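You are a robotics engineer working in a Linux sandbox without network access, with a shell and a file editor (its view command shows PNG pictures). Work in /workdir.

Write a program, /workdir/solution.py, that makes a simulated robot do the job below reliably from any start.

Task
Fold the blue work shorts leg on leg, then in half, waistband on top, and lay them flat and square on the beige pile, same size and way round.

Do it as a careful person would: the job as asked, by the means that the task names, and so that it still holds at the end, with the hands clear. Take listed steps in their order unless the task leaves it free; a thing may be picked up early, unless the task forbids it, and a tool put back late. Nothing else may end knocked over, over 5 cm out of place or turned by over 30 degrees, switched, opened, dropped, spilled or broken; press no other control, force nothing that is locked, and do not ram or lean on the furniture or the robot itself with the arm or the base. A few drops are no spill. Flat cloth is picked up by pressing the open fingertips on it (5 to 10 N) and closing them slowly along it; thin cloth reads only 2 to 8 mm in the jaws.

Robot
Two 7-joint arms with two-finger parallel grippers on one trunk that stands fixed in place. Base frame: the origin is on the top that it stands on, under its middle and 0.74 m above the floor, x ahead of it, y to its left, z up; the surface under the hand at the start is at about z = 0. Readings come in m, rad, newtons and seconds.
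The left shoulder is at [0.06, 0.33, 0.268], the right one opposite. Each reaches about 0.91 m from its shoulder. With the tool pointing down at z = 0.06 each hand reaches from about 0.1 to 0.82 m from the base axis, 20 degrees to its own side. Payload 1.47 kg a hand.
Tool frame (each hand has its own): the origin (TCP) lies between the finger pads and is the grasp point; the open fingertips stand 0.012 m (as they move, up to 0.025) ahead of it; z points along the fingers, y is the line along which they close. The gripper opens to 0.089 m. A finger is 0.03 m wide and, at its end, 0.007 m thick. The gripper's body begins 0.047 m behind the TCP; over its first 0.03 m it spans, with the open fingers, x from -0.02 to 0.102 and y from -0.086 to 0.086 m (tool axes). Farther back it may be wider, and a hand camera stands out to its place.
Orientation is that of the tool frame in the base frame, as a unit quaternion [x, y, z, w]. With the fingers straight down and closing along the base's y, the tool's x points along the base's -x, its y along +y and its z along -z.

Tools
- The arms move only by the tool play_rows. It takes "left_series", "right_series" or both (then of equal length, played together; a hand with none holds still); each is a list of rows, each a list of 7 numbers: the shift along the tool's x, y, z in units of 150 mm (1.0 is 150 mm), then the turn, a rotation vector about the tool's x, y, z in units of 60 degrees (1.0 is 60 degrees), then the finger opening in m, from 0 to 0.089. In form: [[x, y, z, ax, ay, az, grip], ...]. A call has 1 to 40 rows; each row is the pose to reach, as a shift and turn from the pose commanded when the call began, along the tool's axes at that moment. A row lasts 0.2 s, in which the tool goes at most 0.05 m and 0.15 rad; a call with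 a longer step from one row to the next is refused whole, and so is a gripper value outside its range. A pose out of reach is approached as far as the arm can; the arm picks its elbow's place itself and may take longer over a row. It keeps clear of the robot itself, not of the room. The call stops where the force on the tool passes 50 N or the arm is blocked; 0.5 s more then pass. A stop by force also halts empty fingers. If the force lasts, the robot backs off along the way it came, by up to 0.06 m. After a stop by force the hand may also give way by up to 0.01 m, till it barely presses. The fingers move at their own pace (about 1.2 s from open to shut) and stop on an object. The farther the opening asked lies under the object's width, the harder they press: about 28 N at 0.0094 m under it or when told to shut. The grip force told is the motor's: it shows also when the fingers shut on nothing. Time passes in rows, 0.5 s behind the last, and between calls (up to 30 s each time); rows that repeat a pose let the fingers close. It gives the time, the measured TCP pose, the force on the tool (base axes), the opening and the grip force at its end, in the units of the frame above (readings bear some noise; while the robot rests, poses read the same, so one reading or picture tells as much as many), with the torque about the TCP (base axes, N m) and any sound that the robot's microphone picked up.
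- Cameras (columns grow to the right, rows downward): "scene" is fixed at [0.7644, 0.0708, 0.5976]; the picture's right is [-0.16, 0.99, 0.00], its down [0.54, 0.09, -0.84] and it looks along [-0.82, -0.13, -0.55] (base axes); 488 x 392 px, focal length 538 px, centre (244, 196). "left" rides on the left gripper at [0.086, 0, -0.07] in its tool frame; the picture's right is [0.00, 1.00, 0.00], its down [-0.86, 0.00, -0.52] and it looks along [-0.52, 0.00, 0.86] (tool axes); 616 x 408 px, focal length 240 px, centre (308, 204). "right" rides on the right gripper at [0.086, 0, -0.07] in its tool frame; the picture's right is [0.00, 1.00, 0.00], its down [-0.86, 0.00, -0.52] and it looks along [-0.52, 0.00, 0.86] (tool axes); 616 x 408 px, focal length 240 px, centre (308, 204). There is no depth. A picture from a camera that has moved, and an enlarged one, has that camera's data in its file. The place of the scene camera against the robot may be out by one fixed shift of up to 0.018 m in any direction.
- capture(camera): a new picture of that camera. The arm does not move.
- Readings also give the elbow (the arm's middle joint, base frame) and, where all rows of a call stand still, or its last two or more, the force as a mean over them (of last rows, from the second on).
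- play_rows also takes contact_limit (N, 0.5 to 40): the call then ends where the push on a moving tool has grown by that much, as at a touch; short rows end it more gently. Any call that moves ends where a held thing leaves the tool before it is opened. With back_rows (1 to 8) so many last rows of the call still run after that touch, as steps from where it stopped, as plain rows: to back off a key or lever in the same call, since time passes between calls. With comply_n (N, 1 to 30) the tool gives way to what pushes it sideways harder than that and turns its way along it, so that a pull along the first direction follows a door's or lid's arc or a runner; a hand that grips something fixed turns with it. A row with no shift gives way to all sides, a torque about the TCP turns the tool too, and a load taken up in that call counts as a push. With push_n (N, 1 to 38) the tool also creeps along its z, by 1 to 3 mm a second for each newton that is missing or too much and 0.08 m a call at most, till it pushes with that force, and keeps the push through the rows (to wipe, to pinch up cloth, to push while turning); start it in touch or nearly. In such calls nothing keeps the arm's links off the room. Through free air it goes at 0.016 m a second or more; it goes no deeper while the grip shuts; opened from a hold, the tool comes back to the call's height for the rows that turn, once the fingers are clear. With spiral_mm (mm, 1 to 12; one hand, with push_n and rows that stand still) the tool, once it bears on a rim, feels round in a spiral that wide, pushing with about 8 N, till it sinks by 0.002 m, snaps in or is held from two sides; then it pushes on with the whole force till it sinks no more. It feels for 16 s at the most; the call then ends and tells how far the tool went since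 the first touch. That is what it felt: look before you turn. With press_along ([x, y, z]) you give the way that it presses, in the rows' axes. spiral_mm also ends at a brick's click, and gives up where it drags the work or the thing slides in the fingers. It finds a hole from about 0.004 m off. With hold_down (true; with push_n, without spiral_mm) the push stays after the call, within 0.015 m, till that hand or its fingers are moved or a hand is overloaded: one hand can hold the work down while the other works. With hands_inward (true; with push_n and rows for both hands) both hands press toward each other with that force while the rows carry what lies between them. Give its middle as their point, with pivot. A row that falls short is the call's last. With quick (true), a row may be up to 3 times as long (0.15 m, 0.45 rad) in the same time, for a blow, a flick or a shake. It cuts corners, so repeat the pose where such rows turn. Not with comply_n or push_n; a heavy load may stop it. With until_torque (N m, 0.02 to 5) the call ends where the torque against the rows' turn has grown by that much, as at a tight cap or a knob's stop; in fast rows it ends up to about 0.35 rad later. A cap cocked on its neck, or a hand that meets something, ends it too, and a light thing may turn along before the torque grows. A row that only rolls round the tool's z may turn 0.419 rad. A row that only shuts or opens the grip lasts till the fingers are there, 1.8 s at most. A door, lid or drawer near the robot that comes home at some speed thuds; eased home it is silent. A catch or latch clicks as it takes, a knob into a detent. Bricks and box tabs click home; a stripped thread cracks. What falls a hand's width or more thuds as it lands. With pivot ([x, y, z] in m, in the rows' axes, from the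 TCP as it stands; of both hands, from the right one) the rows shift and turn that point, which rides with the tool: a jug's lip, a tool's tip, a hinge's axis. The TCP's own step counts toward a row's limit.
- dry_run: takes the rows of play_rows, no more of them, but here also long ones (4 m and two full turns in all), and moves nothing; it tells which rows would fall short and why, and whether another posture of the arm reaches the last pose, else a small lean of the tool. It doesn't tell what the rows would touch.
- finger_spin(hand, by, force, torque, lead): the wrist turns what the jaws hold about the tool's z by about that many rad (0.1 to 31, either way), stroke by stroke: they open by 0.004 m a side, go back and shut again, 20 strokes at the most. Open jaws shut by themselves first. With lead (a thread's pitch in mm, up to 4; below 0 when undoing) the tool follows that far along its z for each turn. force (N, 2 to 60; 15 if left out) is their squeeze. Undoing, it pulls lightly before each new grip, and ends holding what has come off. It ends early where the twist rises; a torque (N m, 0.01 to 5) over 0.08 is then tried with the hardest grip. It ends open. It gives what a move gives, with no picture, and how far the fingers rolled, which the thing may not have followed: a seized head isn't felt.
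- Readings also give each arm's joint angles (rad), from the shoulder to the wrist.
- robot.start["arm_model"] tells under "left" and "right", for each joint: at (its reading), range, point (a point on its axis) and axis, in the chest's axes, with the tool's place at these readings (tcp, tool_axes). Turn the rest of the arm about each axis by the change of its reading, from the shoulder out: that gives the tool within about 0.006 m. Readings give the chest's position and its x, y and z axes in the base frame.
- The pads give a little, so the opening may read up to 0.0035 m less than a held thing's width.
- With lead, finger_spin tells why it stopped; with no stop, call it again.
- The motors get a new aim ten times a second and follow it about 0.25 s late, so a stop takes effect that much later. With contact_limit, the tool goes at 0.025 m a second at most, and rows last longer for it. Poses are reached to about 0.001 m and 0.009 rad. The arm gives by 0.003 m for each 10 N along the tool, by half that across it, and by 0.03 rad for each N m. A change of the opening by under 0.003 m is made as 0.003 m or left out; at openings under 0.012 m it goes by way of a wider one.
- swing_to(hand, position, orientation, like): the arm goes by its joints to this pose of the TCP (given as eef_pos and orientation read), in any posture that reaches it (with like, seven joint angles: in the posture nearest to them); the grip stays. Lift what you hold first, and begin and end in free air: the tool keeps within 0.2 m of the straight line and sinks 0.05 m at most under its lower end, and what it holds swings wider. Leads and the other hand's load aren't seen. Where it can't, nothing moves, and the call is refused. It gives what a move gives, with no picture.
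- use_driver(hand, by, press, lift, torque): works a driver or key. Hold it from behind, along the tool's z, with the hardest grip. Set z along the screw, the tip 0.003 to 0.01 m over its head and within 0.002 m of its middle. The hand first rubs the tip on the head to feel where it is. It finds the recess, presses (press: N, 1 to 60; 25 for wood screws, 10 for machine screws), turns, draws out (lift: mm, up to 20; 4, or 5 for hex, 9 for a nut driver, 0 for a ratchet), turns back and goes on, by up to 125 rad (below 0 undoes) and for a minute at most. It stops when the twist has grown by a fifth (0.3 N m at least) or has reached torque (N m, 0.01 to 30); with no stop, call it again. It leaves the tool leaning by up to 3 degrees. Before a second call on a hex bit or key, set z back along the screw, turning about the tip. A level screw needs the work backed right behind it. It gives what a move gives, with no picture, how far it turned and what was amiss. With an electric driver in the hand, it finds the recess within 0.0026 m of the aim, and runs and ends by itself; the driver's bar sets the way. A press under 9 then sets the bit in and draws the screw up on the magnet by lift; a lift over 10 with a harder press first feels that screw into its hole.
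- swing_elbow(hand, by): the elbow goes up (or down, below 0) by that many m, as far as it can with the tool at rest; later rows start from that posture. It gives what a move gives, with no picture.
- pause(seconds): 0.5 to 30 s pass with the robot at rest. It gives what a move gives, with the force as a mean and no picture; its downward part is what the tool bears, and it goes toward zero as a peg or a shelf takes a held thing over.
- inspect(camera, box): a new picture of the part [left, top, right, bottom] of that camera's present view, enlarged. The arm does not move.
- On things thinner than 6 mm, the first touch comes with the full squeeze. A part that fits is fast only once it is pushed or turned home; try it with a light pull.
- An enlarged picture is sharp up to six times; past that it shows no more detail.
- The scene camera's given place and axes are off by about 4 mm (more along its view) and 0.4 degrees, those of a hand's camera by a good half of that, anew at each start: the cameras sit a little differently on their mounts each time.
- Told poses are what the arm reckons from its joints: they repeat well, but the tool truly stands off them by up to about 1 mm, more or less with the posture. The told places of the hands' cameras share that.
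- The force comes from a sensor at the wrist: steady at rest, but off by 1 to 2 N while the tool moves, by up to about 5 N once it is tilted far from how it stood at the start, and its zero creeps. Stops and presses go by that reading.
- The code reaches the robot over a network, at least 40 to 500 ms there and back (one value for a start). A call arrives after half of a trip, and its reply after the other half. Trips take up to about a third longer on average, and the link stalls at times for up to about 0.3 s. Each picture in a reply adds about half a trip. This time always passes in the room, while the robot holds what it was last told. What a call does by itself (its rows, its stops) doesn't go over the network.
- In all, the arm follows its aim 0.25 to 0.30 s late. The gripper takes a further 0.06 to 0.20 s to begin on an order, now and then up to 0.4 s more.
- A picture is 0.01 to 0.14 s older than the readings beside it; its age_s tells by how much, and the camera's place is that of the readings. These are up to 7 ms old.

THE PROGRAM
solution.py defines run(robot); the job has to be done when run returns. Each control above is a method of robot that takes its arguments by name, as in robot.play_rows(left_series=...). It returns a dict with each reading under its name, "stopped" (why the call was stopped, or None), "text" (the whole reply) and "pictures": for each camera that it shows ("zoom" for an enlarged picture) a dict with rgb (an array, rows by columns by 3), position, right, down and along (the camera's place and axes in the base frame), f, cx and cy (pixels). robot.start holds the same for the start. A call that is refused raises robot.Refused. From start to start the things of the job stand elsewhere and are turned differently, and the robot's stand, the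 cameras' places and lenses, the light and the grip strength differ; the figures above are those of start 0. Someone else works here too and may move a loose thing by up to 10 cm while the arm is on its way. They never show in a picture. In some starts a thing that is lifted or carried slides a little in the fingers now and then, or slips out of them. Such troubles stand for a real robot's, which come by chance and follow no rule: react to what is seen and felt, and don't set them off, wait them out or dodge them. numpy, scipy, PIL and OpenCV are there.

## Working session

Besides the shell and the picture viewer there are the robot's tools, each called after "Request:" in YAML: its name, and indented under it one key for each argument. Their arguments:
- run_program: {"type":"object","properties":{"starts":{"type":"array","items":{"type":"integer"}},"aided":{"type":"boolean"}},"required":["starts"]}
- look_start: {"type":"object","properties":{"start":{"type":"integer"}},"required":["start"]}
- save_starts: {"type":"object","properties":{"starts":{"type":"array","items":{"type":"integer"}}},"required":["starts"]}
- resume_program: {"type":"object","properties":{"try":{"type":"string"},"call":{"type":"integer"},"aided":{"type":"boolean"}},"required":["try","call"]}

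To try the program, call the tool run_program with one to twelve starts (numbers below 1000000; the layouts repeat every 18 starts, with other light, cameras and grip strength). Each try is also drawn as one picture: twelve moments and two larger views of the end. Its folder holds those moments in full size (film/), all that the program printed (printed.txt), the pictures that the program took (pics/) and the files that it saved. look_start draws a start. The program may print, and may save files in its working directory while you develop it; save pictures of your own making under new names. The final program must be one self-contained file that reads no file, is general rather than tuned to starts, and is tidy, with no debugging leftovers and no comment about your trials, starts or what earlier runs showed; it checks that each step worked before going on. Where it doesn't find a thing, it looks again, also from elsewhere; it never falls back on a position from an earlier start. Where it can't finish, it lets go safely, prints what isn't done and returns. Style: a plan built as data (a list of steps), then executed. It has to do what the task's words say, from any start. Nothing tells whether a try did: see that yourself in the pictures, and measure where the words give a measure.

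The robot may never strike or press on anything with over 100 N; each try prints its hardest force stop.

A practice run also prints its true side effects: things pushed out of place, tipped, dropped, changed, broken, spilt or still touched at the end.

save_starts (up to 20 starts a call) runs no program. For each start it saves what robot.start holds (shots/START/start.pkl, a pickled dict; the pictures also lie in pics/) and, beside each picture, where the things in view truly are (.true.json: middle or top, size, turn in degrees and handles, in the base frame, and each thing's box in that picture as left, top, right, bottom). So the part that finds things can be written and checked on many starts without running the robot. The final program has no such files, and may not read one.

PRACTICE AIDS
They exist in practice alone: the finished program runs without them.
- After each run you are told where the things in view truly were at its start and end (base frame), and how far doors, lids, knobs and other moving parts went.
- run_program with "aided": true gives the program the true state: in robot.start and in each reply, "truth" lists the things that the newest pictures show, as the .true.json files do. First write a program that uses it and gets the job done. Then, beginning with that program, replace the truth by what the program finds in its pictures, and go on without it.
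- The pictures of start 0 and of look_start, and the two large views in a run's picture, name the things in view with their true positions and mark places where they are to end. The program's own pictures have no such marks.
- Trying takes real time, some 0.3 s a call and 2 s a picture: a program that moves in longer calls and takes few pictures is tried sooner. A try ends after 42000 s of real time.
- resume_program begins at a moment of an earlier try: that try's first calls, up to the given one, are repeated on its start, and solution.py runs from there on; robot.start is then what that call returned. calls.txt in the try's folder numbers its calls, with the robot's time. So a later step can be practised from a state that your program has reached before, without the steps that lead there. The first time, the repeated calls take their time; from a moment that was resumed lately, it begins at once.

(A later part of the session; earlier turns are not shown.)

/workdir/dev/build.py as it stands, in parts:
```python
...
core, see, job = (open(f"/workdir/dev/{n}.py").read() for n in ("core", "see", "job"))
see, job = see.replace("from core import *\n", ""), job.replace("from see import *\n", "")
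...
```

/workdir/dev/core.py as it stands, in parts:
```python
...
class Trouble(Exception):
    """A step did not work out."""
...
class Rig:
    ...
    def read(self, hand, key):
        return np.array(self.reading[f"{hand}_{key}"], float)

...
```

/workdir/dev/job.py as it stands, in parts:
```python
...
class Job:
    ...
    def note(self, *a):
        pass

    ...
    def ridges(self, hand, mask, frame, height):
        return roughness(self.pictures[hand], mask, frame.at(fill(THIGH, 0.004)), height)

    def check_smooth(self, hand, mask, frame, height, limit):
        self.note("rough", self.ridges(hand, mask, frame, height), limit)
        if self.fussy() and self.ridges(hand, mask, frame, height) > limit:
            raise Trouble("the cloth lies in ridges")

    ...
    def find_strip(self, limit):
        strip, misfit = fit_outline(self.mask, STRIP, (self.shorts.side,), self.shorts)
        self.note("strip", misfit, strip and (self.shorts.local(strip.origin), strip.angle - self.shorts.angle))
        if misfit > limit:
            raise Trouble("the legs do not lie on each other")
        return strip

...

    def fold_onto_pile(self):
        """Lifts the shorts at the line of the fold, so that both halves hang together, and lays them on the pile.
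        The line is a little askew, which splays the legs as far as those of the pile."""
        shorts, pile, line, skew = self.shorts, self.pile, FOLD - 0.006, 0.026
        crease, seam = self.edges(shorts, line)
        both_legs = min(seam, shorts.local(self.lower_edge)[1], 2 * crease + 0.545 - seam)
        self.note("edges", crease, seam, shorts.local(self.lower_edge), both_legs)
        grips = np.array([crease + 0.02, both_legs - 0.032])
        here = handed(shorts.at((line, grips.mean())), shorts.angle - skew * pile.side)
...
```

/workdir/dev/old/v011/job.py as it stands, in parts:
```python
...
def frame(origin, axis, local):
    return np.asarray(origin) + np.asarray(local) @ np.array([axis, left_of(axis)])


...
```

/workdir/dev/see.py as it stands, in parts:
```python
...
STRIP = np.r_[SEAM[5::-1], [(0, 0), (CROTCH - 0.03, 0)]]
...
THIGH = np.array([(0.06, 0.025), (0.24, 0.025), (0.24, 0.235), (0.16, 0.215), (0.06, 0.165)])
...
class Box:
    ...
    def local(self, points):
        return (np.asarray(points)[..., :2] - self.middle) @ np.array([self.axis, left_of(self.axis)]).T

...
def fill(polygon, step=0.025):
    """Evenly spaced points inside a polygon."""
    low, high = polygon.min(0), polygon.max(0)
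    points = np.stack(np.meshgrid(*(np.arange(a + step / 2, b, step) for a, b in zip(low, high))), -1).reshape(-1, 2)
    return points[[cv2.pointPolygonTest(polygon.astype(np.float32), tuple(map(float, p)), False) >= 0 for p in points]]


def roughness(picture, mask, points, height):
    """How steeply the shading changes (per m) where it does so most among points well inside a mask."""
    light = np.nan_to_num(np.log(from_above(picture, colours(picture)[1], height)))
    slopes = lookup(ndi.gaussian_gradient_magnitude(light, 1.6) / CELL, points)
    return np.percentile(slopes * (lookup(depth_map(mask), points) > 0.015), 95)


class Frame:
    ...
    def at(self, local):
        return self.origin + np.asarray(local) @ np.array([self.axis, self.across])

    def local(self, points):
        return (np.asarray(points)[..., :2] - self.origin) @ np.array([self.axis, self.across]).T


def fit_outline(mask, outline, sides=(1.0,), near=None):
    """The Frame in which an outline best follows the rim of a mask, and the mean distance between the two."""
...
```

```bash
cd /workdir; sed -n 295,420p dev/job.py
```

```text
        self.note("tip2", tip)
        if tip is None:
            return False
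        way = ((0.08, -0.025), (-0.008, -0.025), (-0.008, 0.014))
        with suppress(Short):
            rig.move({hand: [self.side_pose(hand, tip + [0.0, y * side, z]) for y, z in way]}, 0.15)
            rig.set_grips({hand: 0.0})
            self.note("took", 1000 * rig.read(hand, "width"))
            if rig.read(hand, "width") > 0.001:
                self.held.add(hand)
                return True
        rig.grip[hand] = OPEN
        rig.move({hand: [self.side_pose(hand, tip + [0.0, 0.22 * side, 0.03])]}, 0.3)
        return False

    def hand_over(self, hand):
        """The hands change places round a wheel, which keeps the cloth from winding on the fingers or whipping:
        the one with the lowest corner goes up, and the other comes down and lets go."""
        other, low, top = OTHER[hand], self.rig.where(hand), self.hang_pose(hand)
        radius = min(self.span() / 2 - 0.035, 0.24)
        first, last = (low[:3] + self.rig.where(other)[:3]) / 2, top[:3] - [0.0, 0.0, radius]
        rising, sinking = [], []
        for share in (0.25, 0.5, 0.75):
            out, down = math.sin(math.pi * share), math.cos(math.pi * share)
            hub = first + share * (last - first) + [0.08 * out, 0.0, 0.0]
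            spoke = radius * np.array([0.35 * out, 0.93 * out * SIDE[hand], -down])
            rising.append(np.r_[hub + spoke, low[3:] + share * (top[3:] - low[3:])])
            sinking.append(self.arm[other].pose(hub - spoke))
        end = self.side_pose(other, last - [-0.03, 0.15 * SIDE[hand], radius - 0.02], 0.9)
        sinking[-1][3:] = (sinking[-2][3:] + end[3:]) / 2
        self.rig.move({hand: [*rising, top], other: [*sinking, end]}, 0.27, ease=True)
        self.check_hold()
        self.release([other], OPEN)

    def hang_by_hems(self):
        """Takes the lowest corner again and again until the hands hold the two corners that are farthest apart."""
        if not self.held:
            self.pick_up()
        misses = 0
        for _ in range(7):
            self.check_hold()
            holder, = self.held
            if self.take_lowest(OTHER[holder]):
                self.note("span", self.span())
                if self.span() > 0.605:
                    return
                self.hand_over(OTHER[holder])
            elif misses < 2:
                top = self.rig.where(holder)
                top[5] = self.arm[holder].bearing(top) + (1.1, -1.1)[misses]
                self.rig.move({holder: [top]}, 0.15, ease=True)
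                misses += 1
            else:
                break
        self.put_down()
        raise Trouble("the hem corners were not found")

    # ------------------------------------------------------------ laying out
    def place(self, about, half, body, spots):
        """Where to lay cloth held 2 * half wide so that it trails roughly along the heading about: on the table, off
        the pile and the robot, and with some spots in reach. A spot is a place on the cloth, the hands that will go
        there, and how much it matters that it is on the table and that it is clear of the pile."""
        best, pile = (-np.inf, None), self.pile_box()
        origins = GRID[::6, ::6].reshape(-1, 2)
        origins = origins[(origins[:, 0] > 0.1) & (origins[:, 0] < 0.66) & (abs(origins[:, 1]) < 0.4)]
        track = [((along, SIDE[h] * half), [h], 0, 0) for h in HANDS for along in (0.0, 0.15)]
        for turn in np.radians(np.arange(-50, 51, 5)):
            turned = handed(np.zeros(2), about + turn)
            cloth = origins[:, None] + turned.at(body)
            posts = np.min([np.linalg.norm(cloth - c, axis=-1) - r for c, r in POSTS], axis=0)
            score = (0.7 * (self.table.inside(cloth) > 0) - 3.0 * (pile.inside(cloth) > -0.01) - 8.0 * (posts < 0.02)).mean(1)
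            for local, hands, weight, clear in spots + track:
                point = origins + turned.at(local)
                on_pile = pile.inside(point)
                score -= weight * np.maximum(0.05 - self.table.inside(point), 0)
                score -= clear * np.maximum(0.06 - abs(on_pile), 0.04 * (on_pile > 0))
                for hand in hands:
                    out = self.reach(hand, point)
                    nearest = np.interp(SIDE[hand] * point[:, 1], [-0.12, 0.05], [0.21, 0.12])
                    farthest, easiest = (0.68, 0.28) if weight else (0.76, 0.22)
                    faults = [0.18 - out, out - farthest, nearest - point[:, 0], 0.12 * (easiest - out)]
                    score -= 10 * np.maximum(faults, 0).sum(0)
            for hand in HANDS:
                score -= 2 * np.maximum(self.reach(hand, origins + turned.at((0.38, SIDE[hand] * half))) - 0.7, 0)
            score -= 0.2 * abs(turn)
            if score.max() > best[0]:
                best = (score.max(), handed(origins[score.argmax()], about + turn))
        self.note("place", best[0], best[1].origin, best[1].angle)
        return best[1]

    def pair(self, frame, along, half, height):
        """Poses for both hands on a level line across a handed Frame, each turned to that line as in self.turns.
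        Near the other arm's shoulder a hand leans about its fingertips, so that its wrist stays clear of that arm."""
        poses = {}
        for hand in HANDS:
            point = frame.at((along, SIDE[hand] * half))
            to_other = self.arm[OTHER[hand]].shoulder[:2] - point
            lean = unit(to_other) * np.clip(4 * (0.25 - np.linalg.norm(to_other)), 0, 0.3)
            poses[hand] = self.arm[hand].pose([*point - TIPS * lean, height], heading(frame.across) + self.turns[hand])
            poses[hand][3:5] += lean
        return poses

    def keep_turns(self):
        line = heading(self.rig.where("left")[:2] - self.rig.where("right")[:2])
        self.turns = {h: self.rig.where(h)[5] - line for h in HANDS}

    def move_pairs(self, pairs, speed):
        self.rig.move({h: [p[h] for p in pairs] for h in HANDS}, speed, ease=True)
        self.check_hold()

    def tension(self, frame):
        return (self.rig.read("right", "wrist_force") - self.rig.read("left", "wrist_force"))[:2] @ frame.across / 2

    def stretch(self, frame, along, half, height, most):
        """Parts the hands until the cloth between them is taut; gives half their distance."""
        while half < most and self.tension(frame) < 2.5:
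            half += 0.01 if self.tension(frame) < 0.9 else 0.005
            self.rig.move({h: [p] for h, p in self.pair(frame, along, half, height).items()}, 0.1)
            self.check_hold()
            self.note("stretch", half, self.tension(frame))
        return half - 0.002 * max(self.tension(frame) - 2.5, 0)

    def lay(self, frame, half, depth):
        """Draws the cloth that hangs depth deep between the hands onto the table, so that it trails along frame."""

        def in_reach(along):
```

```bash
cd /workdir; diff dev/old/v025/job.py dev/job.py; diff dev/old/v025/core.py dev/core.py; diff dev/old/v025/see.py dev/see.py; cat dev/variants.py; cat dev/wrapper.py.txt
```

```text
9c9
< MOST_TROUBLES, FUSSY_SECONDS, MOST_SECONDS = 24, 560, 1400
---
> MOST_TROUBLES, FUSSY_SECONDS, MOST_SECONDS = 24, 900, 1450
29c29
<         self.pile = self.loose_corner = None
---
>         self.pile, self.loose_corners, self.hoisted_again = None, [], False
141a142,144
>     def ridges(self, hand, mask, frame, height):
>         return roughness(self.pictures[hand], mask, frame.at(fill(THIGH, 0.004)), height)
> 
143,144c146,147
<         self.note("rough", roughness(self.pictures[hand], mask, frame.at(fill(THIGH, 0.004)), height), limit)
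<         if self.fussy() and roughness(self.pictures[hand], mask, frame.at(fill(THIGH, 0.004)), height) > limit:
---
>         self.note("rough", self.ridges(hand, mask, frame, height), limit)
>         if self.fussy() and self.ridges(hand, mask, frame, height) > limit:
166c169
<         rig, ways = self.rig, {}
---
>         rig, ways, self.hoisted_again = self.rig, {}, False
217c220,221
<         """Lifts the shorts by a corner known to be loose, or else by a broad outlying lobe, another one each time."""
---
>         """Lifts the shorts by the slimmer of the corners that were just let go, which is a hem's, or else by a broad
>         outlying lobe, another one each time."""
220,221c224,225
<         depth = depth_map(self.mask)
<         if self.loose_corner is not None:
---
>         depth, middle = depth_map(self.mask), GRID[self.mask].mean(0)
>         if len(self.loose_corners):
223c227
<             score = -np.linalg.norm(points - self.loose_corner, axis=1)
---
>             score = -np.linalg.norm(points - max(self.loose_corners, key=lambda c: np.linalg.norm(c - middle)), axis=1)
226c230
<             out = points - GRID[self.mask].mean(0)
---
>             out = points - middle
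228c232
<         self.loose_corner, self.picks = None, self.picks + 1
---
>         self.loose_corners, self.picks = [], self.picks + 1
295,300c299,305
<         rig.move({hand: [self.side_pose(hand, tip + [0.0, y * side, z]) for y, z in way]}, 0.15)
<         rig.set_grips({hand: 0.0})
<         self.note("took", 1000 * rig.read(hand, "width"))
<         if rig.read(hand, "width") > 0.001:
<             self.held.add(hand)
<             return True
---
>         with suppress(Short):
>             rig.move({hand: [self.side_pose(hand, tip + [0.0, y * side, z]) for y, z in way]}, 0.15)
>             rig.set_grips({hand: 0.0})
>             self.note("took", 1000 * rig.read(hand, "width"))
>             if rig.read(hand, "width") > 0.001:
>                 self.held.add(hand)
>                 return True
332,333c337
<             self.taker = OTHER[holder]
<             if self.take_lowest(self.taker):
---
>             if self.take_lowest(OTHER[holder]):
337c341
<                 self.hand_over(self.taker)
---
>                 self.hand_over(OTHER[holder])
438c442
<         self.loose_corner = frame.at((0.0, SIDE[self.taker] * half))
---
>         self.loose_corners = frame.at([(0.0, half), (0.0, -half)])
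441c445
<         self.loose_corner, self.lays = None, 0
---
>         self.loose_corners, self.lays = [], 0
516c520
<         lower_edge = shorts.at((FOLD, self.edges(shorts, FOLD - 0.01)[1]))
---
>         self.lower_edge = shorts.at((FOLD, self.edges(shorts, FOLD - 0.01)[1]))
520c524
<         self.note("hem", shorts.local(tip), hem, shorts.local(lower_edge))
---
>         self.note("hem", shorts.local(tip), hem, shorts.local(self.lower_edge))
522,524d525
< 
<         strip, misfit = fit_outline(self.mask, STRIP, (shorts.side,), shorts)
<         self.note("strip", misfit, strip and (shorts.local(strip.origin), strip.angle - shorts.angle))
526c527,531
<         if misfit > 0.004 + 0.001 * self.folds:
---
> 
>     def find_strip(self, limit):
>         strip, misfit = fit_outline(self.mask, STRIP, (self.shorts.side,), self.shorts)
>         self.note("strip", misfit, strip and (self.shorts.local(strip.origin), strip.angle - self.shorts.angle))
>         if misfit > limit:
527a533,558
>         return strip
> 
>     def sweep(self, width=0.06, height=0.029, passes=(0.12, 0.25), crosswise=False):
>         """Strokes the upper leg from the crease out to the side seam, with the fingertips just clear of flat cloth."""
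>         rig, shorts = self.rig, self.shorts
>         thigh = shorts.at(THIGH)
>         hand = min(HANDS, key=lambda h: abs(self.reach(h, thigh) - 0.4).max())
>         rig.make_room(hand, thigh[np.argmin(SIDE[hand] * thigh[:, 1])])
>         rig.grip[hand] = width
>         for along in passes:
>             line = shorts.at(trace([(along, 0.04), (along, np.interp(along, *SEAM.T) + 0.02)], 0.005))
>             line = line[self.pile_box().inside(line) < -0.055]
>             if len(line) < 10:
>                 continue
>             yaw = self.closing(hand, line.mean(0), shorts.across if crosswise else shorts.axis)[1]
>             way = np.array([self.arm[hand].pose([*line[k], height + up], yaw, True) for k, up in ((0, 0.05), (0, 0), (-1, 0), (-1, 0.05))])
>             way[:, 2] += 0.03 * np.linalg.norm(way[:, 3:5], axis=1)
>             rig.move({hand: way[:1]}, 0.4)
>             rig.move({hand: way[1:]}, 0.12)
>         self.survey(shorts.at((0.15, 0)))
> 
>     def smooth_legs(self):
>         """Strokes out any ridge that the fold has left, and checks that the legs lie on each other."""
>         if self.ridges(self.free, self.mask, self.find_strip(0.009), 0.014) > 12:
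>             self.sweep()
>         strip = self.find_strip(0.004 + 0.001 * self.folds)
529c560
<         if abs(shorts.local(strip.at(STRIP)) - STRIP).max() > 0.025:
---
>         if abs(self.shorts.local(strip.at(STRIP)) - STRIP).max() > 0.025:
531d561
<         self.lower_edge = lower_edge
534,535c564,566
<         """Lifts the shorts at the line of the fold, so that both halves hang together, and lays them on the pile."""
<         shorts, pile, line = self.shorts, self.pile, FOLD - 0.006
---
>         """Lifts the shorts at the line of the fold, so that both halves hang together, and lays them on the pile.
>         The line is a little askew, which splays the legs as far as those of the pile."""
>         shorts, pile, line, skew = self.shorts, self.pile, FOLD - 0.006, 0.026
540,541c571,572
<         here = handed(shorts.at((line, grips.mean())), shorts.angle)
<         there = handed(pile.at((0.0, grips.mean() + 0.132 - (crease + seam) / 2)), pile.angle)
---
>         here = handed(shorts.at((line, grips.mean())), shorts.angle - skew * pile.side)
>         there = handed(pile.at((0.0, grips.mean() + 0.132 + skew * line - (crease + seam) / 2)), pile.angle - skew * pile.side)
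571c602
<         edges = np.percentile(self.pile.local(GRID[mask]), [0.2, 99.8], axis=0) - [(0.0, 0.0), (0.272, 0.305)]
---
>         edges = np.percentile(self.pile.local(GRID[mask]), [0.2, 99.8], axis=0) - [(0.0, 0.0), (0.272, 0.308)]
590c621,622
<         if kept:
---
>         if kept and not self.hoisted_again:
>             self.hoisted_again = True
593a626
>         if kept:
618a652
>     ("smooth the upper leg", Job.smooth_legs),
LIMIT=200; PAT=False
SWEEPS = dict(a=dict(), b=dict(height=0.033), c=dict(width=0.0, height=0.034, passes=(0.10, 0.16, 0.22, 0.28), crosswise=True), d=dict(height=0.026))
ORDER = {721: "ad", 19: "ba", 37: "ca", 55: "ac", 73: "dc", 734: "ad", 140: "ca", 554: "ba", 722: "da", 736: "ac", 729: "ac", 720: "ca"}
def _smooth(self):
    for k in ORDER.get(START, "a"):
        r = self.ridges(self.free, self.mask, self.find_strip(0.012), 0.014)
        self.note("SWEEP", k, r)
        if r < 8: break
        self.sweep(**SWEEPS[k])
    strip = self.find_strip(0.012)
    self.note("SWEPT", self.ridges(self.free, self.mask, strip, 0.014))
    if abs(self.shorts.local(strip.at(STRIP)) - STRIP).max() > 0.025: self.shorts = strip
    J.MOST_SECONDS = 0
_smooth.__name__ = "smooth_legs"
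J.PLAN[5] = (J.PLAN[5][0], _smooth)
J.FUSSY_SECONDS = 0
import sys; sys.path.insert(0, "/workdir/dev")
from exp import run
```

```bash
cd /workdir; cat dev/core.py dev/see.py
```

```text
import math
from contextlib import suppress

import cv2
import numpy as np
from scipy import ndimage as ndi
from scipy.optimize import least_squares
from scipy.spatial.transform import Rotation as Rot

HANDS = ("left", "right")
OTHER = {"left": "right", "right": "left"}
SIDE = {"left": 1.0, "right": -1.0}
OPEN = 0.089
DOWN = np.diag([-1.0, 1.0, -1.0])
MAST = np.array([-0.02, 0.0])
HEADROOM = 0.6


class Trouble(Exception):
    """A step did not work out."""


class Short(Trouble):
    """A hand could not go all the way, though it met nothing."""


def unit(v):
    v = np.asarray(v, float)
    return v / max(np.linalg.norm(v), 1e-9)


def wrap(angle):
    return (angle + math.pi) % (2 * math.pi) - math.pi


def heading(v):
    return math.atan2(v[1], v[0])


def toward(angle):
    return np.array([math.cos(angle), math.sin(angle)])


def left_of(v):
    return np.array([-v[1], v[0]])


def matrix(pose):
    """Tool axes of a pose [x, y, z, lean_x, lean_y, yaw].

    The fingers point down, leant by |lean| toward (lean_x, lean_y); yaw is the heading of the camera's side."""
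    swing = Rot.from_rotvec([pose[4], -pose[3], 0.0])
    return (swing * Rot.from_rotvec([0.0, 0.0, pose[5] + math.pi])).as_matrix() @ DOWN


def as_pose(position, axes, near_yaw):
    z = axes[:, 2]
    lean = unit(z[:2]) * math.acos(np.clip(-z[2], -1, 1))
    x = Rot.from_rotvec([-lean[1], lean[0], 0.0]).apply(axes[:, 0])
    return np.r_[position, lean, near_yaw + wrap(heading(x) - near_yaw)]


class Arm:
    """One arm's kinematics, from the model that the robot gives at the start."""

    def __init__(self, start, hand):
        model, chest = start["arm_model"][hand], np.array(start["chest position"])
        self.at, self.range = np.array(model["at"]), np.array(model["range"])
        self.points = np.array(model["point"]) + chest
        self.axes = np.array([unit(a) for a in model["axis"]])
        self.tcp = np.array(model["tcp"]) + chest
        self.tool = Rot.from_matrix(np.array(model["tool_axes"]).T).as_matrix()
        self.shoulder = self.points[0]
        self.overhang = None

    def forward(self, q):
        turns = Rot.from_rotvec(self.axes * (q - self.at)[:, None]).as_matrix()
        R, t, points, axes = np.eye(3), np.zeros(3), [], []
        for turn, point, axis in zip(turns, self.points, self.axes):
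            points.append(R @ point + t)
            axes.append(R @ axis)
            t = R @ (point - turn @ point) + t
            R = R @ turn
        return R @ self.tcp + t, R @ self.tool, np.array(points), np.array(axes)

    def swivel(self, q):
        """Angle of the elbow round the line from shoulder to wrist: 0 on top, positive to the arm's left."""
        points = self.forward(q)[2]
        line = unit(points[4] - points[0])
        left = unit(np.r_[left_of(line), 0.0])
        elbow = points[3] - points[0]
        return math.atan2(elbow @ left, elbow @ np.cross(line, left))

    def solve(self, q, pose, swivel=None, rounds=40):
        """Joint angles for a pose, going from q by the least joint motion; also what is left of the error."""
        axes_wanted = matrix(pose)
        for _ in range(rounds):
            tcp, tool, points, axes = self.forward(q)
            error = np.r_[pose[:3] - tcp, 0.3 * Rot.from_matrix(axes_wanted @ tool.T).as_rotvec()]
            J = np.r_[np.cross(axes, tcp - points).T, 0.3 * axes.T]
            if swivel is not None:
                now = self.swivel(q)
                J = np.r_[J, [[0.1 * (self.swivel(q + 1e-3 * e) - now) / 1e-3 for e in np.eye(7)]]]
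                error = np.r_[error, 0.1 * (swivel - now)]
            if np.linalg.norm(error) < 5e-4:
                break
            step = J.T @ np.linalg.solve(J @ J.T + 1e-4 * np.eye(len(J)), error)
            q = np.clip(q + step * min(1.0, 0.3 / abs(step).max()), *self.range.T)
        return q, np.linalg.norm(error)

    def links(self, q):
        """Points along the arm from the shoulder to the TCP, and in the housings beside the elbow and the wrist."""
        tcp, _, p, axes = self.forward(q)
        crook = p[4] + 0.26 * axes[4] * np.sign(axes[4] @ (p[3] - p[4]))
        chain = np.array([p[0], p[2], p[3], crook, p[4], p[6], tcp])
        housings = np.array([p[k] + out * axes[k] for k in (3, 5) for out in (-0.04, 0.04)])
        return np.concatenate([np.linspace(a, b, 7) for a, b in zip(chain, chain[1:])]), housings

    def bearing(self, point):
        return heading(np.asarray(point)[:2] - self.shoulder[:2])

    def room(self, points):
        """How far points are from the space over the table's end in which furniture may hang."""
        if self.overhang is None:
            return np.full(len(points), np.inf)
        normal, limit = self.overhang
        return np.hypot(np.maximum(limit - points[:, :2] @ normal, 0), np.maximum(HEADROOM - points[:, 2], 0))

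    def pose(self, point, yaw=None, level=False):
        """Fingers down at a point, leant toward or away from the shoulder only as far as reach and headroom need.
        With level, they lean about the line along which they close, so that both tips meet the table."""
        bearing = self.bearing(point)
        yaw = bearing if yaw is None else bearing + wrap(yaw - bearing)
        slant = wrap(2 * (yaw - bearing)) / 2
        leans, up = np.radians(np.arange(-40, 110, 0.5))[:, None], np.array([0.0, 0.0, 1.0])
        out, way = (np.r_[toward(bearing + turn), 0.0] for turn in (0.0, slant if level and abs(slant) < 1.0 else 0.0))
        back = point + 0.247 * (up * np.cos(leans) - way * np.sin(leans))
        wrist = np.linalg.norm(back - 0.076 * (out * np.cos(leans) + up * np.sin(leans)) - self.shoulder, axis=1)
        miss = np.maximum(np.maximum(0.185 - wrist, wrist - 0.61), 0) + 0.03 * np.maximum(0.105 - self.room(back), 0)
        return np.r_[point, leans[np.argmin(1000 * miss + abs(leans[:, 0])), 0] * way[:2], yaw]


class Rig:
    """Both arms: paths as lists of poses, grips and pictures."""

    def __init__(self, robot):
        self.robot, self.reading = robot, robot.start
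        self.arm = {h: Arm(robot.start, h) for h in HANDS}
        self.grip = {h: OPEN for h in HANDS}
        self.tucked = set()
        self.yaw = {h: self.arm[h].bearing(self.read(h, "eef_pos")) for h in HANDS}

    def read(self, hand, key):
        return np.array(self.reading[f"{hand}_{key}"], float)

    def where(self, hand):
        axes = Rot.from_quat(self.read(hand, "orientation")).as_matrix()
        return as_pose(self.read(hand, "eef_pos"), axes, self.yaw[hand])

    def shifted(self, hand, shift):
        here = self.where(hand)
        return self.arm[hand].pose(here[:3] + shift, here[5])

    def take(self, reading):
        self.reading = reading
        if reading["stopped"]:
            raise Trouble(reading["stopped"])

    def picture(self, camera):
        return self.robot.capture(camera=camera)["pictures"][camera]

    def play(self, poses, grips=None, **options):
        """Plays one pose a row for each hand named, with the given openings or else with the grips as they are."""
        while True:
            count = min(39, *map(len, poses.values()))
            for hand in poses if grips is None else ():
                count = self.set_elbow(hand, poses[hand][:count])
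            series = {}
            for hand, path in poses.items():
                base, widths = self.where(hand), grips[hand] if grips else [self.grip[hand]] * count
                axes = matrix(base)
                series[hand + "_series"] = [
                    [*axes.T @ (p[:3] - base[:3]) / 0.15, *Rot.from_matrix(axes.T @ matrix(p)).as_rotvec() / math.radians(60), width]
                    for p, width in zip(path, widths)]
                self.yaw[hand], self.grip[hand] = path[count - 1][5], widths[-1]
            self.take(self.robot.play_rows(**{name: np.array(rows).tolist() for name, rows in series.items()}, **options))
            if grips is None and any(np.linalg.norm((self.where(h) - p[count - 1])[:3]) > 0.045 for h, p in poses.items()):
                raise Short("a hand fell short of its place")
            if count == len(path):
                return
            poses = {h: [(self.where(h) + rest[count]) / 2, *rest[count:]] for h, rest in poses.items()}

    def strain(self, hand, q, path):
        """For each pose of a path followed from q: by how much the arm misses the pose, or comes too near the mast,
        what overhangs the table's end, or a posture in which its elbow may flip over."""
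        arm, strains = self.arm[hand], []
        for before, pose in zip([path[0], *path], path):
            q, error = arm.solve(arm.solve(q, (before + pose) / 2, rounds=4)[0], pose, rounds=6)
            (links, housings), swivel = arm.links(q), arm.swivel(q)
            faults = [error - 0.003, 0.095 - np.linalg.norm(links[:, :2] - MAST, axis=1).min(), 0.05 * (abs(swivel) - 1.3),
                      0.02 * (abs(q[2]) - (2.2 if hand in self.tucked else 1.5))]
            if hand in self.tucked:
                room = arm.room(np.r_[links, housings]).min()
                faults += [3 * (0.08 - room), 0.1 * (SIDE[hand] * swivel + 0.3), 0.15 * (q[1] + 0.45)]
            strains.append(np.maximum(faults, 0).sum())
        return np.array(strains)

    def set_elbow(self, hand, path):
        """Raises or lowers the elbow if the path needs it; gives the number of rows for which that will do."""
        arm, q, here = self.arm[hand], self.read(hand, "joint angles"), self.where(hand)
        strains, postures = [self.strain(hand, q, [here, *path])], [q]
        if strains[0].max() < 0.008:
            return len(path)
        for swivel in np.sign(arm.swivel(q)) * np.array([0.5, 0.3, 0.7, 0.15, 0.03, 0.9, 1.1]):
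            postures.append(arm.solve(q, here, swivel)[0])
            strains.append(self.strain(hand, postures[-1], [here, *path]))
        strains = np.array(strains)
        least = np.minimum(np.minimum.accumulate(strains, axis=1), strains[:, 0].min())
        excess = np.c_[strains - least, np.ones(len(strains))] > 0.02
        rows = excess.argmax(1) - 1
        best = np.argmax(rows - strains.sum(1) + 0.05 * (np.arange(len(rows)) == 0))
        rise = arm.forward(postures[best])[2][3, 2] - arm.forward(q)[2][3, 2]
        if abs(rise) > 0.004:
            self.take(self.robot.swing_elbow(hand=hand, by=float(rise)))
        return max(rows[best], min(2, len(path)))

    def move(self, ways, speed=0.2, ease=False, **options):
        """Goes through the given poses (as many for each hand) at up to speed m/s."""
        knots = {h: np.array([self.where(h), *way]) for h, way in ways.items()}
        steps = [np.diff(k, axis=0) for k in knots.values()]
        length = np.max([np.maximum(np.linalg.norm(s[:, :3], axis=1), np.linalg.norm(s[:, 3:], axis=1) / 3.1)
                         for s in steps], axis=0)
        rows = np.maximum(length / (0.2 * speed), 1e-3)
        marks = np.r_[0, np.cumsum(rows if ease else np.ceil(rows))]
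        if ease:
            count = math.ceil(marks[-1]) + 2
            pace = np.minimum(np.minimum(np.arange(1, count + 1), np.arange(count, 0, -1)), 3.0)
            ticks = np.cumsum(pace) / pace.sum() * marks[-1]
        else:
            ticks = np.arange(1, marks[-1] + 1)
        if speed > 0.22:
            options["quick"] = True
        self.play({h: np.array([np.interp(ticks, marks, column) for column in k.T]).T for h, k in knots.items()}, **options)

    def set_grips(self, widths):
        self.play({h: [self.where(h)] for h in widths}, {h: [w] for h, w in widths.items()})

    def swing(self, hand, pose, like=None):
        """Goes to a pose by the joints, into the posture given or else with the elbow up or tucked."""
        arm = self.arm[hand]
        if like is None:
            upright, swivel = arm.pose(pose[:3]), -0.7 * SIDE[hand] * (hand in self.tucked)
            like = arm.solve(np.array([-SIDE[hand] * arm.bearing(pose), -0.2, 0.0, 2.1, 0.0, 1.2, 0.0]), upright, 0.0)[0]
            for share in (0.33, 0.67, 1.0):
                like = arm.solve(like, upright + share * (pose - upright), share * swivel)[0]
        reading = self.robot.swing_to(hand=hand, position=pose[:3].tolist(), like=like.tolist(),
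                                      orientation=Rot.from_matrix(matrix(pose)).as_quat().tolist())
        self.yaw[hand] = pose[5]
        self.take(reading)

    def make_room(self, hand, point):
        """Takes the other hand aside if it is near a point that this one has to reach."""
        other = OTHER[hand]
        pose = self.where(other)
        if SIDE[other] * (pose[1] - point[1]) < 0.24:
            y = np.clip(point[1] + 0.3 * SIDE[other], -0.55, 0.55)
            self.swing_both({other: self.arm[other].pose([0.42, y, 0.2])})

    def tuck(self, hand):
        """Keeps the elbow inward from now on. An elbow that has to pass over the top for that does it with the arm
        pointing inward, where it stands out least."""
        arm, here = self.arm[hand], self.where(hand)
        if hand not in self.tucked and self.read(hand, "joint angles")[1] > -0.2:
            pose = arm.pose([*arm.shoulder[:2] + 0.52 * toward(-1.1 * SIDE[hand]), 0.3], here[5] - 0.5 * SIDE[hand])
            self.make_room(hand, pose)
            self.move({hand: [pose]}, 0.4)
            q = self.read(hand, "joint angles")
            with suppress(self.robot.Refused):
                self.swing(hand, pose, arm.solve(np.r_[-1.3, -0.45, 2.0, q[3:]], pose, -0.45 * SIDE[hand])[0])
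        self.tucked.add(hand)

    def duck(self):
        """Lowers the elbow of an arm that was blocked, which takes it off what it met."""
        for hand in HANDS:
            if f"({hand} hand): the arm was blocked" in (self.reading.get("stopped") or ""):
                with suppress(self.robot.Refused):
                    self.reading = self.robot.swing_elbow(hand=hand, by=-0.05)

    def swing_both(self, goals):
        """Swings the hands to their poses one after the other, and goes straight where no such way is found."""
        waiting = {h: p for h, p in goals.items() if np.linalg.norm(p - self.where(h)) > 0.03}
        for hand in 2 * list(waiting):
            if hand in waiting:
                with suppress(self.robot.Refused):
                    self.swing(hand, waiting[hand])
                    del waiting[hand]
        if waiting:
            self.move({h: [p] for h, p in waiting.items()}, 0.3)
from core import *

CELL = 0.0025
GRID = np.stack(np.meshgrid(np.arange(-0.2, 0.9, CELL), np.arange(-0.9, 0.9, CELL), indexing="ij"), -1)
PILE_TOP = 0.032
SEAM = np.array([(0, 0.187), (0.04, 0.187), (0.10, 0.217), (0.16, 0.244), (0.22, 0.263), (0.28, 0.275), (0.465, 0.295)])
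LENGTH, CROTCH, FOLD = 0.47, 0.29, 0.267
HIPS = np.r_[SEAM[4::-1], SEAM[:5] * [1, -1]]
STRIP = np.r_[SEAM[5::-1], [(0, 0), (CROTCH - 0.03, 0)]]
FOLDED = np.array([(0, 0), (FOLD, 0), (FOLD, 0.275), (0.075, 0.29), (0.075, 0.205), (0.04, 0.187), (0, 0.187), (0, 0)])
THIGH = np.array([(0.06, 0.025), (0.24, 0.025), (0.24, 0.235), (0.16, 0.215), (0.06, 0.165)])
POSTS = [((0.06, 0.33), 0.07), ((0.06, -0.33), 0.07), (MAST, 0.05)]


def project(picture, points):
    offset = points - np.array(picture["position"])
    depth = np.maximum(offset @ np.array(picture["along"]), 1e-3)
    return np.stack([picture["cx"] - 0.5 + picture["f"] * (offset @ np.array(picture["right"])) / depth,
                     picture["cy"] - 0.5 + picture["f"] * (offset @ np.array(picture["down"])) / depth], -1)


def colours(picture):
    """Warmth (log of red over blue, which shade hardly changes) and brightness of each pixel."""
    rgb = cv2.GaussianBlur(np.asarray(picture["rgb"], np.float32), (0, 0), 0.7) + 4
    return np.log(rgb[..., 0] / rgb[..., 2]), rgb.max(-1)


def from_above(picture, image, height):
    """An image resampled on GRID in the level plane at that height; NaN where it is not in view."""
    pixels = project(picture, np.dstack([GRID, np.full(GRID.shape[:2], height)])).astype(np.float32)
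    return cv2.remap(image.astype(np.float32), pixels, None, cv2.INTER_LINEAR, borderValue=math.nan)


def table_tone(picture):
    """Warmth and brightness of the bare table: the commonest bright tone just in front of the robot."""
    near = (abs(GRID[..., 0] - 0.33) < 0.2) & (abs(GRID[..., 1]) < 0.42)
    warmth, light = (from_above(picture, image, 0.0)[near] for image in colours(picture))
    bright = light > 0.7 * np.nanpercentile(light, 90)
    counts, edges = np.histogram(warmth[bright], np.arange(-0.35, 0.35, 0.005))
    tone = edges[np.argmax(ndi.gaussian_filter1d(counts.astype(float), 2))] + 0.0025
    return tone, np.median(light[bright & (abs(warmth - tone) < 0.03)])


def blueness(picture, tone):
    """1 on blue cloth and 0 elsewhere."""
    warmth, light = colours(picture)
    core = ndi.binary_opening((warmth < tone[0] - 0.42) & (light > 0.1 * tone[1]), np.ones((2, 2)))
    return ndi.binary_dilation(core, iterations=2) & (warmth < tone[0] - 0.25)


def area(mask):
    return mask.sum() * CELL ** 2


def largest(mask):
    labels, count = ndi.label(mask)
    return labels == 1 + np.argmax(np.bincount(labels.ravel())[1:]) if count else mask


def silhouette(picture, tone):
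    """For each pixel: 1 on the hanging cloth, -1 beside it, and 0 where the camera's own fingers may hide it."""
    warmth, light = colours(picture)
    bluish = warmth < tone[0] - np.interp(light / tone[1], [0.1, 0.5], [0.07, 0.2])
    blue = ndi.binary_opening(ndi.binary_closing(bluish, iterations=1), iterations=2)
    blue = ndi.binary_propagation(ndi.binary_opening(blue & (warmth < tone[0] - 0.3), iterations=4), mask=blue)
    blue = ndi.binary_dilation(ndi.binary_fill_holes(ndi.binary_closing(blue, iterations=3)), iterations=2)
    hidden = light < 0.35 * tone[1]
    hidden[:int(picture["cy"] + 0.08 * picture["f"])] = False
    hidden = ndi.binary_dilation(ndi.binary_opening(hidden & ~blue, iterations=2), iterations=5)
    return np.where(blue, 1, np.where(hidden, 0, -1))


class Box:
    """A rectangle on the table plane: its middle, its first axis and its size along and across that axis."""

    def __init__(self, middle, axis, size):
        self.middle, self.axis, self.size = np.array(middle), np.array(axis), np.array(size)

    def local(self, points):
        return (np.asarray(points)[..., :2] - self.middle) @ np.array([self.axis, left_of(self.axis)]).T

    def inside(self, points):
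        """How far points are inside the rectangle (negative outside)."""
        return (self.size / 2 - abs(self.local(points))).min(-1)


def warm_mask(picture, tone):
    warmth, light = (from_above(picture, image, PILE_TOP - 0.006) for image in colours(picture))
    return ndi.binary_opening((warmth > tone[0] + 0.17) & (light > 0.25 * tone[1]), iterations=3)


def find_table(pictures, tones):
    """The rectangle along whose sides the table's tone ends most sharply. The pile's rim is left out of that:
    it is the largest warm patch that lies wholly near the robot."""
    step, reach = 0.0075, 1.05
    bins = np.arange(-reach, reach, step)
    views = []
    for hand, picture in pictures.items():
        warmth, light = (ndi.gaussian_filter(from_above(picture, image, 0.0), 1.5) for image in colours(picture))
        warmth, light = warmth - tones[hand][0], np.log(light / tones[hand][1])
        warm = warm_mask(picture, tones[hand])
        far = warm & (np.linalg.norm(GRID - (0.35, 0.0), axis=-1) > 0.7)
        pile = ndi.binary_dilation(largest(warm & ~ndi.binary_propagation(far, mask=warm)), iterations=8)
        views.append((np.where(pile, math.nan, warmth / 0.04 - light / 0.2),
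                      (pile | (abs(warmth) < 0.1) & (light > -0.6)) & (SIDE[hand] * GRID[..., 1] > 0)))
    best = (-np.inf, None)
    for angle in np.radians(np.arange(-45, 45, 1.0)):
        axes = np.array([toward(angle), left_of(toward(angle))])
        cells = ((np.stack(np.meshgrid(bins, bins, indexing="ij"), -1) @ axes - GRID[0, 0]) / CELL).astype(np.float32)
        edges = np.zeros((2, 2, len(bins), len(bins)))
        for floorness, tablelike in views:
            f, ok = (cv2.remap(m.astype(np.float32), cells[..., 1], cells[..., 0], cv2.INTER_NEAREST) for m in (floorness, tablelike))
            for k in (0, 1):
                for end, out in enumerate((-1, 1)):
                    rise = np.nan_to_num(np.roll(f, -out, k) - np.roll(f, out, k))
                    edge = np.clip(rise - 0.3, 0, 1) * np.roll(ok, out, k) * np.roll(ok, 4 * out, k) * np.roll(ok, 8 * out, k)
                    edges[k, end] += edge.T if k else edge
        seed = np.searchsorted(bins, axes @ [0.25, 0.0])
        spans = [[c - 25, c + 25] for c in seed]
        scores = np.zeros((2, 2))
        for k in (0, 1, 0, 1):
            lines = edges[k][..., slice(*spans[1 - k])].sum(-1)
            spans[k] = [np.argmax(lines[0, :seed[k] - 20]), seed[k] + 20 + np.argmax(lines[1, seed[k] + 20:])]
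            scores[k] = lines[[0, 1], spans[k]]
        if scores.sum() > best[0]:
            ends = bins[np.array(spans)]
            best = (scores.sum(), Box(ends.mean(1) @ axes, axes[0], ends[:, 1] - ends[:, 0]))
    return best[1]


def cloth_mask(picture, tone, table, height):
    mask = (from_above(picture, blueness(picture, tone), height) > 0.5) & (table.inside(GRID) > 0.004)
    return ndi.binary_fill_holes(largest(mask))


def pile_mask(picture, tone, table):
    return ndi.binary_fill_holes(largest(warm_mask(picture, tone) & (table.inside(GRID) > 0.01)))


def depth_map(mask):
    """How far each cell of GRID is inside a mask (negative outside)."""
    return CELL * np.where(mask, ndi.distance_transform_edt(mask) - 0.5, 0.5 - ndi.distance_transform_edt(~mask))


def lookup(image, points):
    return ndi.map_coordinates(image, np.moveaxis((points - GRID[0, 0]) / CELL, -1, 0), order=1, mode="nearest")


def trace(corners, step=0.015):
    """Evenly spaced points along a polyline."""
    corners = np.asarray(corners, float)
    marks = np.r_[0, np.cumsum(np.linalg.norm(np.diff(corners, axis=0), axis=1))]
    ticks = np.linspace(0, marks[-1], round(marks[-1] / step) + 1)
    return np.array([np.interp(ticks, marks, column) for column in corners.T]).T


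def fill(polygon, step=0.025):
    """Evenly spaced points inside a polygon."""
    low, high = polygon.min(0), polygon.max(0)
    points = np.stack(np.meshgrid(*(np.arange(a + step / 2, b, step) for a, b in zip(low, high))), -1).reshape(-1, 2)
    return points[[cv2.pointPolygonTest(polygon.astype(np.float32), tuple(map(float, p)), False) >= 0 for p in points]]


def roughness(picture, mask, points, height):
    """How steeply the shading changes (per m) where it does so most among points well inside a mask."""
    light = np.nan_to_num(np.log(from_above(picture, colours(picture)[1], height)))
    slopes = lookup(ndi.gaussian_gradient_magnitude(light, 1.6) / CELL, points)
    return np.percentile(slopes * (lookup(depth_map(mask), points) > 0.015), 95)


class Frame:
    """Where a pair of shorts lies: the middle of the waist edge, the way to the hems, and to which side of that
    way (+1: left) the second coordinate counts."""

    def __init__(self, origin, angle, side=1.0):
        self.origin, self.angle, self.side = np.asarray(origin, float), angle, side
        self.axis = toward(angle)
        self.across = side * left_of(self.axis)

    def at(self, local):
        return self.origin + np.asarray(local) @ np.array([self.axis, self.across])

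    def local(self, points):
        return (np.asarray(points)[..., :2] - self.origin) @ np.array([self.axis, self.across]).T


def fit_outline(mask, outline, sides=(1.0,), near=None):
    """The Frame in which an outline best follows the rim of a mask, and the mean distance between the two."""
    if mask.sum() < 100:
        return None, np.inf
    depth, line, body = depth_map(mask), trace(outline), fill(outline, 0.06)

    def misfits(frame):
        return np.r_[lookup(depth, frame.at(line)), np.minimum(lookup(depth, frame.at(body)), 0)]

    origins = GRID[(depth > 0) & (depth < CELL)][::3, None]
    angles = np.radians(np.arange(0, 360, 6))
    if near:
        origins = origins[np.argsort(np.linalg.norm(origins[:, 0] - near.origin, axis=1))[:30]]
        angles = near.angle + np.radians(np.arange(-18, 19, 6))
    guesses = []
    for side in sides:
        for angle in angles:
            turned = Frame(np.zeros(2), angle, side)
            costs = (np.minimum(abs(lookup(depth, origins + turned.at(line[::2]))), 0.03).mean(1)
                     + np.clip(-lookup(depth, origins + turned.at(body)), 0, 0.03).mean(1))
            guesses.append((costs.min(), np.r_[origins[costs.argmin(), 0], angle], side))
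    _, guess, side = min(guesses, key=lambda g: g[0])
    x = least_squares(lambda x: misfits(Frame(x[:2], x[2], side)), guess, loss="soft_l1", f_scale=0.004, x_scale=[1, 1, 5]).x
    frame = Frame(x[:2], wrap(x[2]), side)
    return frame, abs(misfits(frame)).sum() / len(line)
```

```bash
cd /workdir; mkdir -p dev/old/v026 && cp dev/core.py dev/see.py dev/job.py dev/variants.py dev/old/v026/
python3 - <<'EOF'
import re
p='/workdir/dev/job.py'
s=open(p).read()
a=s.index("    def find_strip(self, limit):")
b=s.index("    def fold_onto_pile(self):")
new='''    def check_legs(self):
        """The legs have to make one strip of the right outline, without ridges."""
        shorts = self.shorts
        strip, misfit = fit_outline(self.mask, STRIP, (shorts.side,), shorts)
        self.note("strip", misfit, strip and (shorts.local(strip.origin), strip.angle - shorts.angle))
        if misfit > 0.004 + 0.001 * self.folds:
            raise Trouble("the legs do not lie on each other")
        self.check_smooth(self.free, self.mask, strip, 0.014, 17 + 3 * self.folds)
        if abs(shorts.local(strip.at(STRIP)) - STRIP).max() > 0.025:
            self.shorts = strip

'''
s=s[:a]+new+s[b:]
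s=s.replace('''    ("smooth the upper leg", Job.smooth_legs),\n''','''    ("check that the legs lie on each other", Job.check_legs),\n''')
s=s.replace('''    def ridges(self, hand, mask, frame, height):
        return roughness(self.pictures[hand], mask, frame.at(fill(THIGH, 0.004)), height)

''','')
s=s.replace('''self.ridges(hand, mask, frame, height)''','''roughness(self.pictures[hand], mask, frame.at(fill(THIGH, 0.004)), height)''')
s=s.replace("FOLD - 0.006, 0.026","FOLD - 0.006, 0.02").replace("(0.272, 0.308)","(0.272, 0.306)")
s=s.replace("self.pile, self.loose_corners, self.hoisted_again = None, [], False","self.pile, self.loose_corners, self.hoisted_again = None, [], False")
open(p,'w').write(s)
EOF
echo "LIMIT=700; PAT=False" > dev/variants.py
diff dev/old/v025/job.py dev/job.py | grep -c . ; grep -n "ridges\|sweep" dev/job.py
grep -n "survey\|round\|result\|==\|TROUBLE" runs/026_start140/log.txt | cut -c1-200 | head -80
```

```text
111
145:            raise Trouble("the cloth lies in ridges")
470:        """The shorts have to cover their whole outline, at full width and without ridges; later tries may do a little less."""
526:        """The legs have to make one strip of the right outline, without ridges."""
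1:[0 t0.0] == look_round
4:[3 t7.5] pic s003_left_round {'own_corners': [[0.175, -0.02, 0.002], [0.095, -0.116, 0.001], [0.132, -0.071, 0.013], [0.117, -0.017, 0.001]], 'neck': [0.068, -0.164, 0.033], 'lies_open': 0.24, 'top_
5:[4 t7.5] pic s004_right_round {'own_corners': [[0.175, -0.02, 0.002], [0.095, -0.116, 0.001], [0.132, -0.071, 0.013], [0.117, -0.017, 0.001]], 'neck': [0.068, -0.164, 0.033], 'lies_open': 0.24, 'top
6:[4 t7.5] round [0.268 0.116] [0.69  1.095] [0.307 0.344] -0.8760332742021273 1.0 [ 0.347 -0.01 ] [0.695 0.719] 0.7375000000000155 set()
8:[5 t11.7] == hang_by_hems
57:[28 t61.7] == spread_by_hems
91:[43 t88.3] survey 0.1659875 [0.307 0.344] -0.8760332742021273 0.026010772250876387
93:[43 t88.3] == lay_by_waist
132:[60 t125.8] survey 0.170275 [0.311 0.344] -0.8606688540032899 0.004016432293744104
137:[60 t125.8] == fold_legs
160:[72 t150.9] survey 0.13290625 [0.311 0.344] -0.8598368128494194 0.004018835941750816
180:[82 t171.9] survey 0.08549375000000001 [0.311 0.345] -0.8665619522964381 0.004077368518156315
181:[82 t171.9] == smooth_legs
207:[96 t200.0] survey 0.08540625 [0.314 0.349] -0.8725304873634272 0.004623810894617771
212:[96 t200.0] == fold_onto_pile
232:[104 t223.7] == check_result
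239:[109 t228.9] survey 0.07355 [0.314 0.349] -0.8725304873634272 0.09741501566028721
241:[109 t228.9] result [ 0.006  0.004 -0.003  0.004]
```

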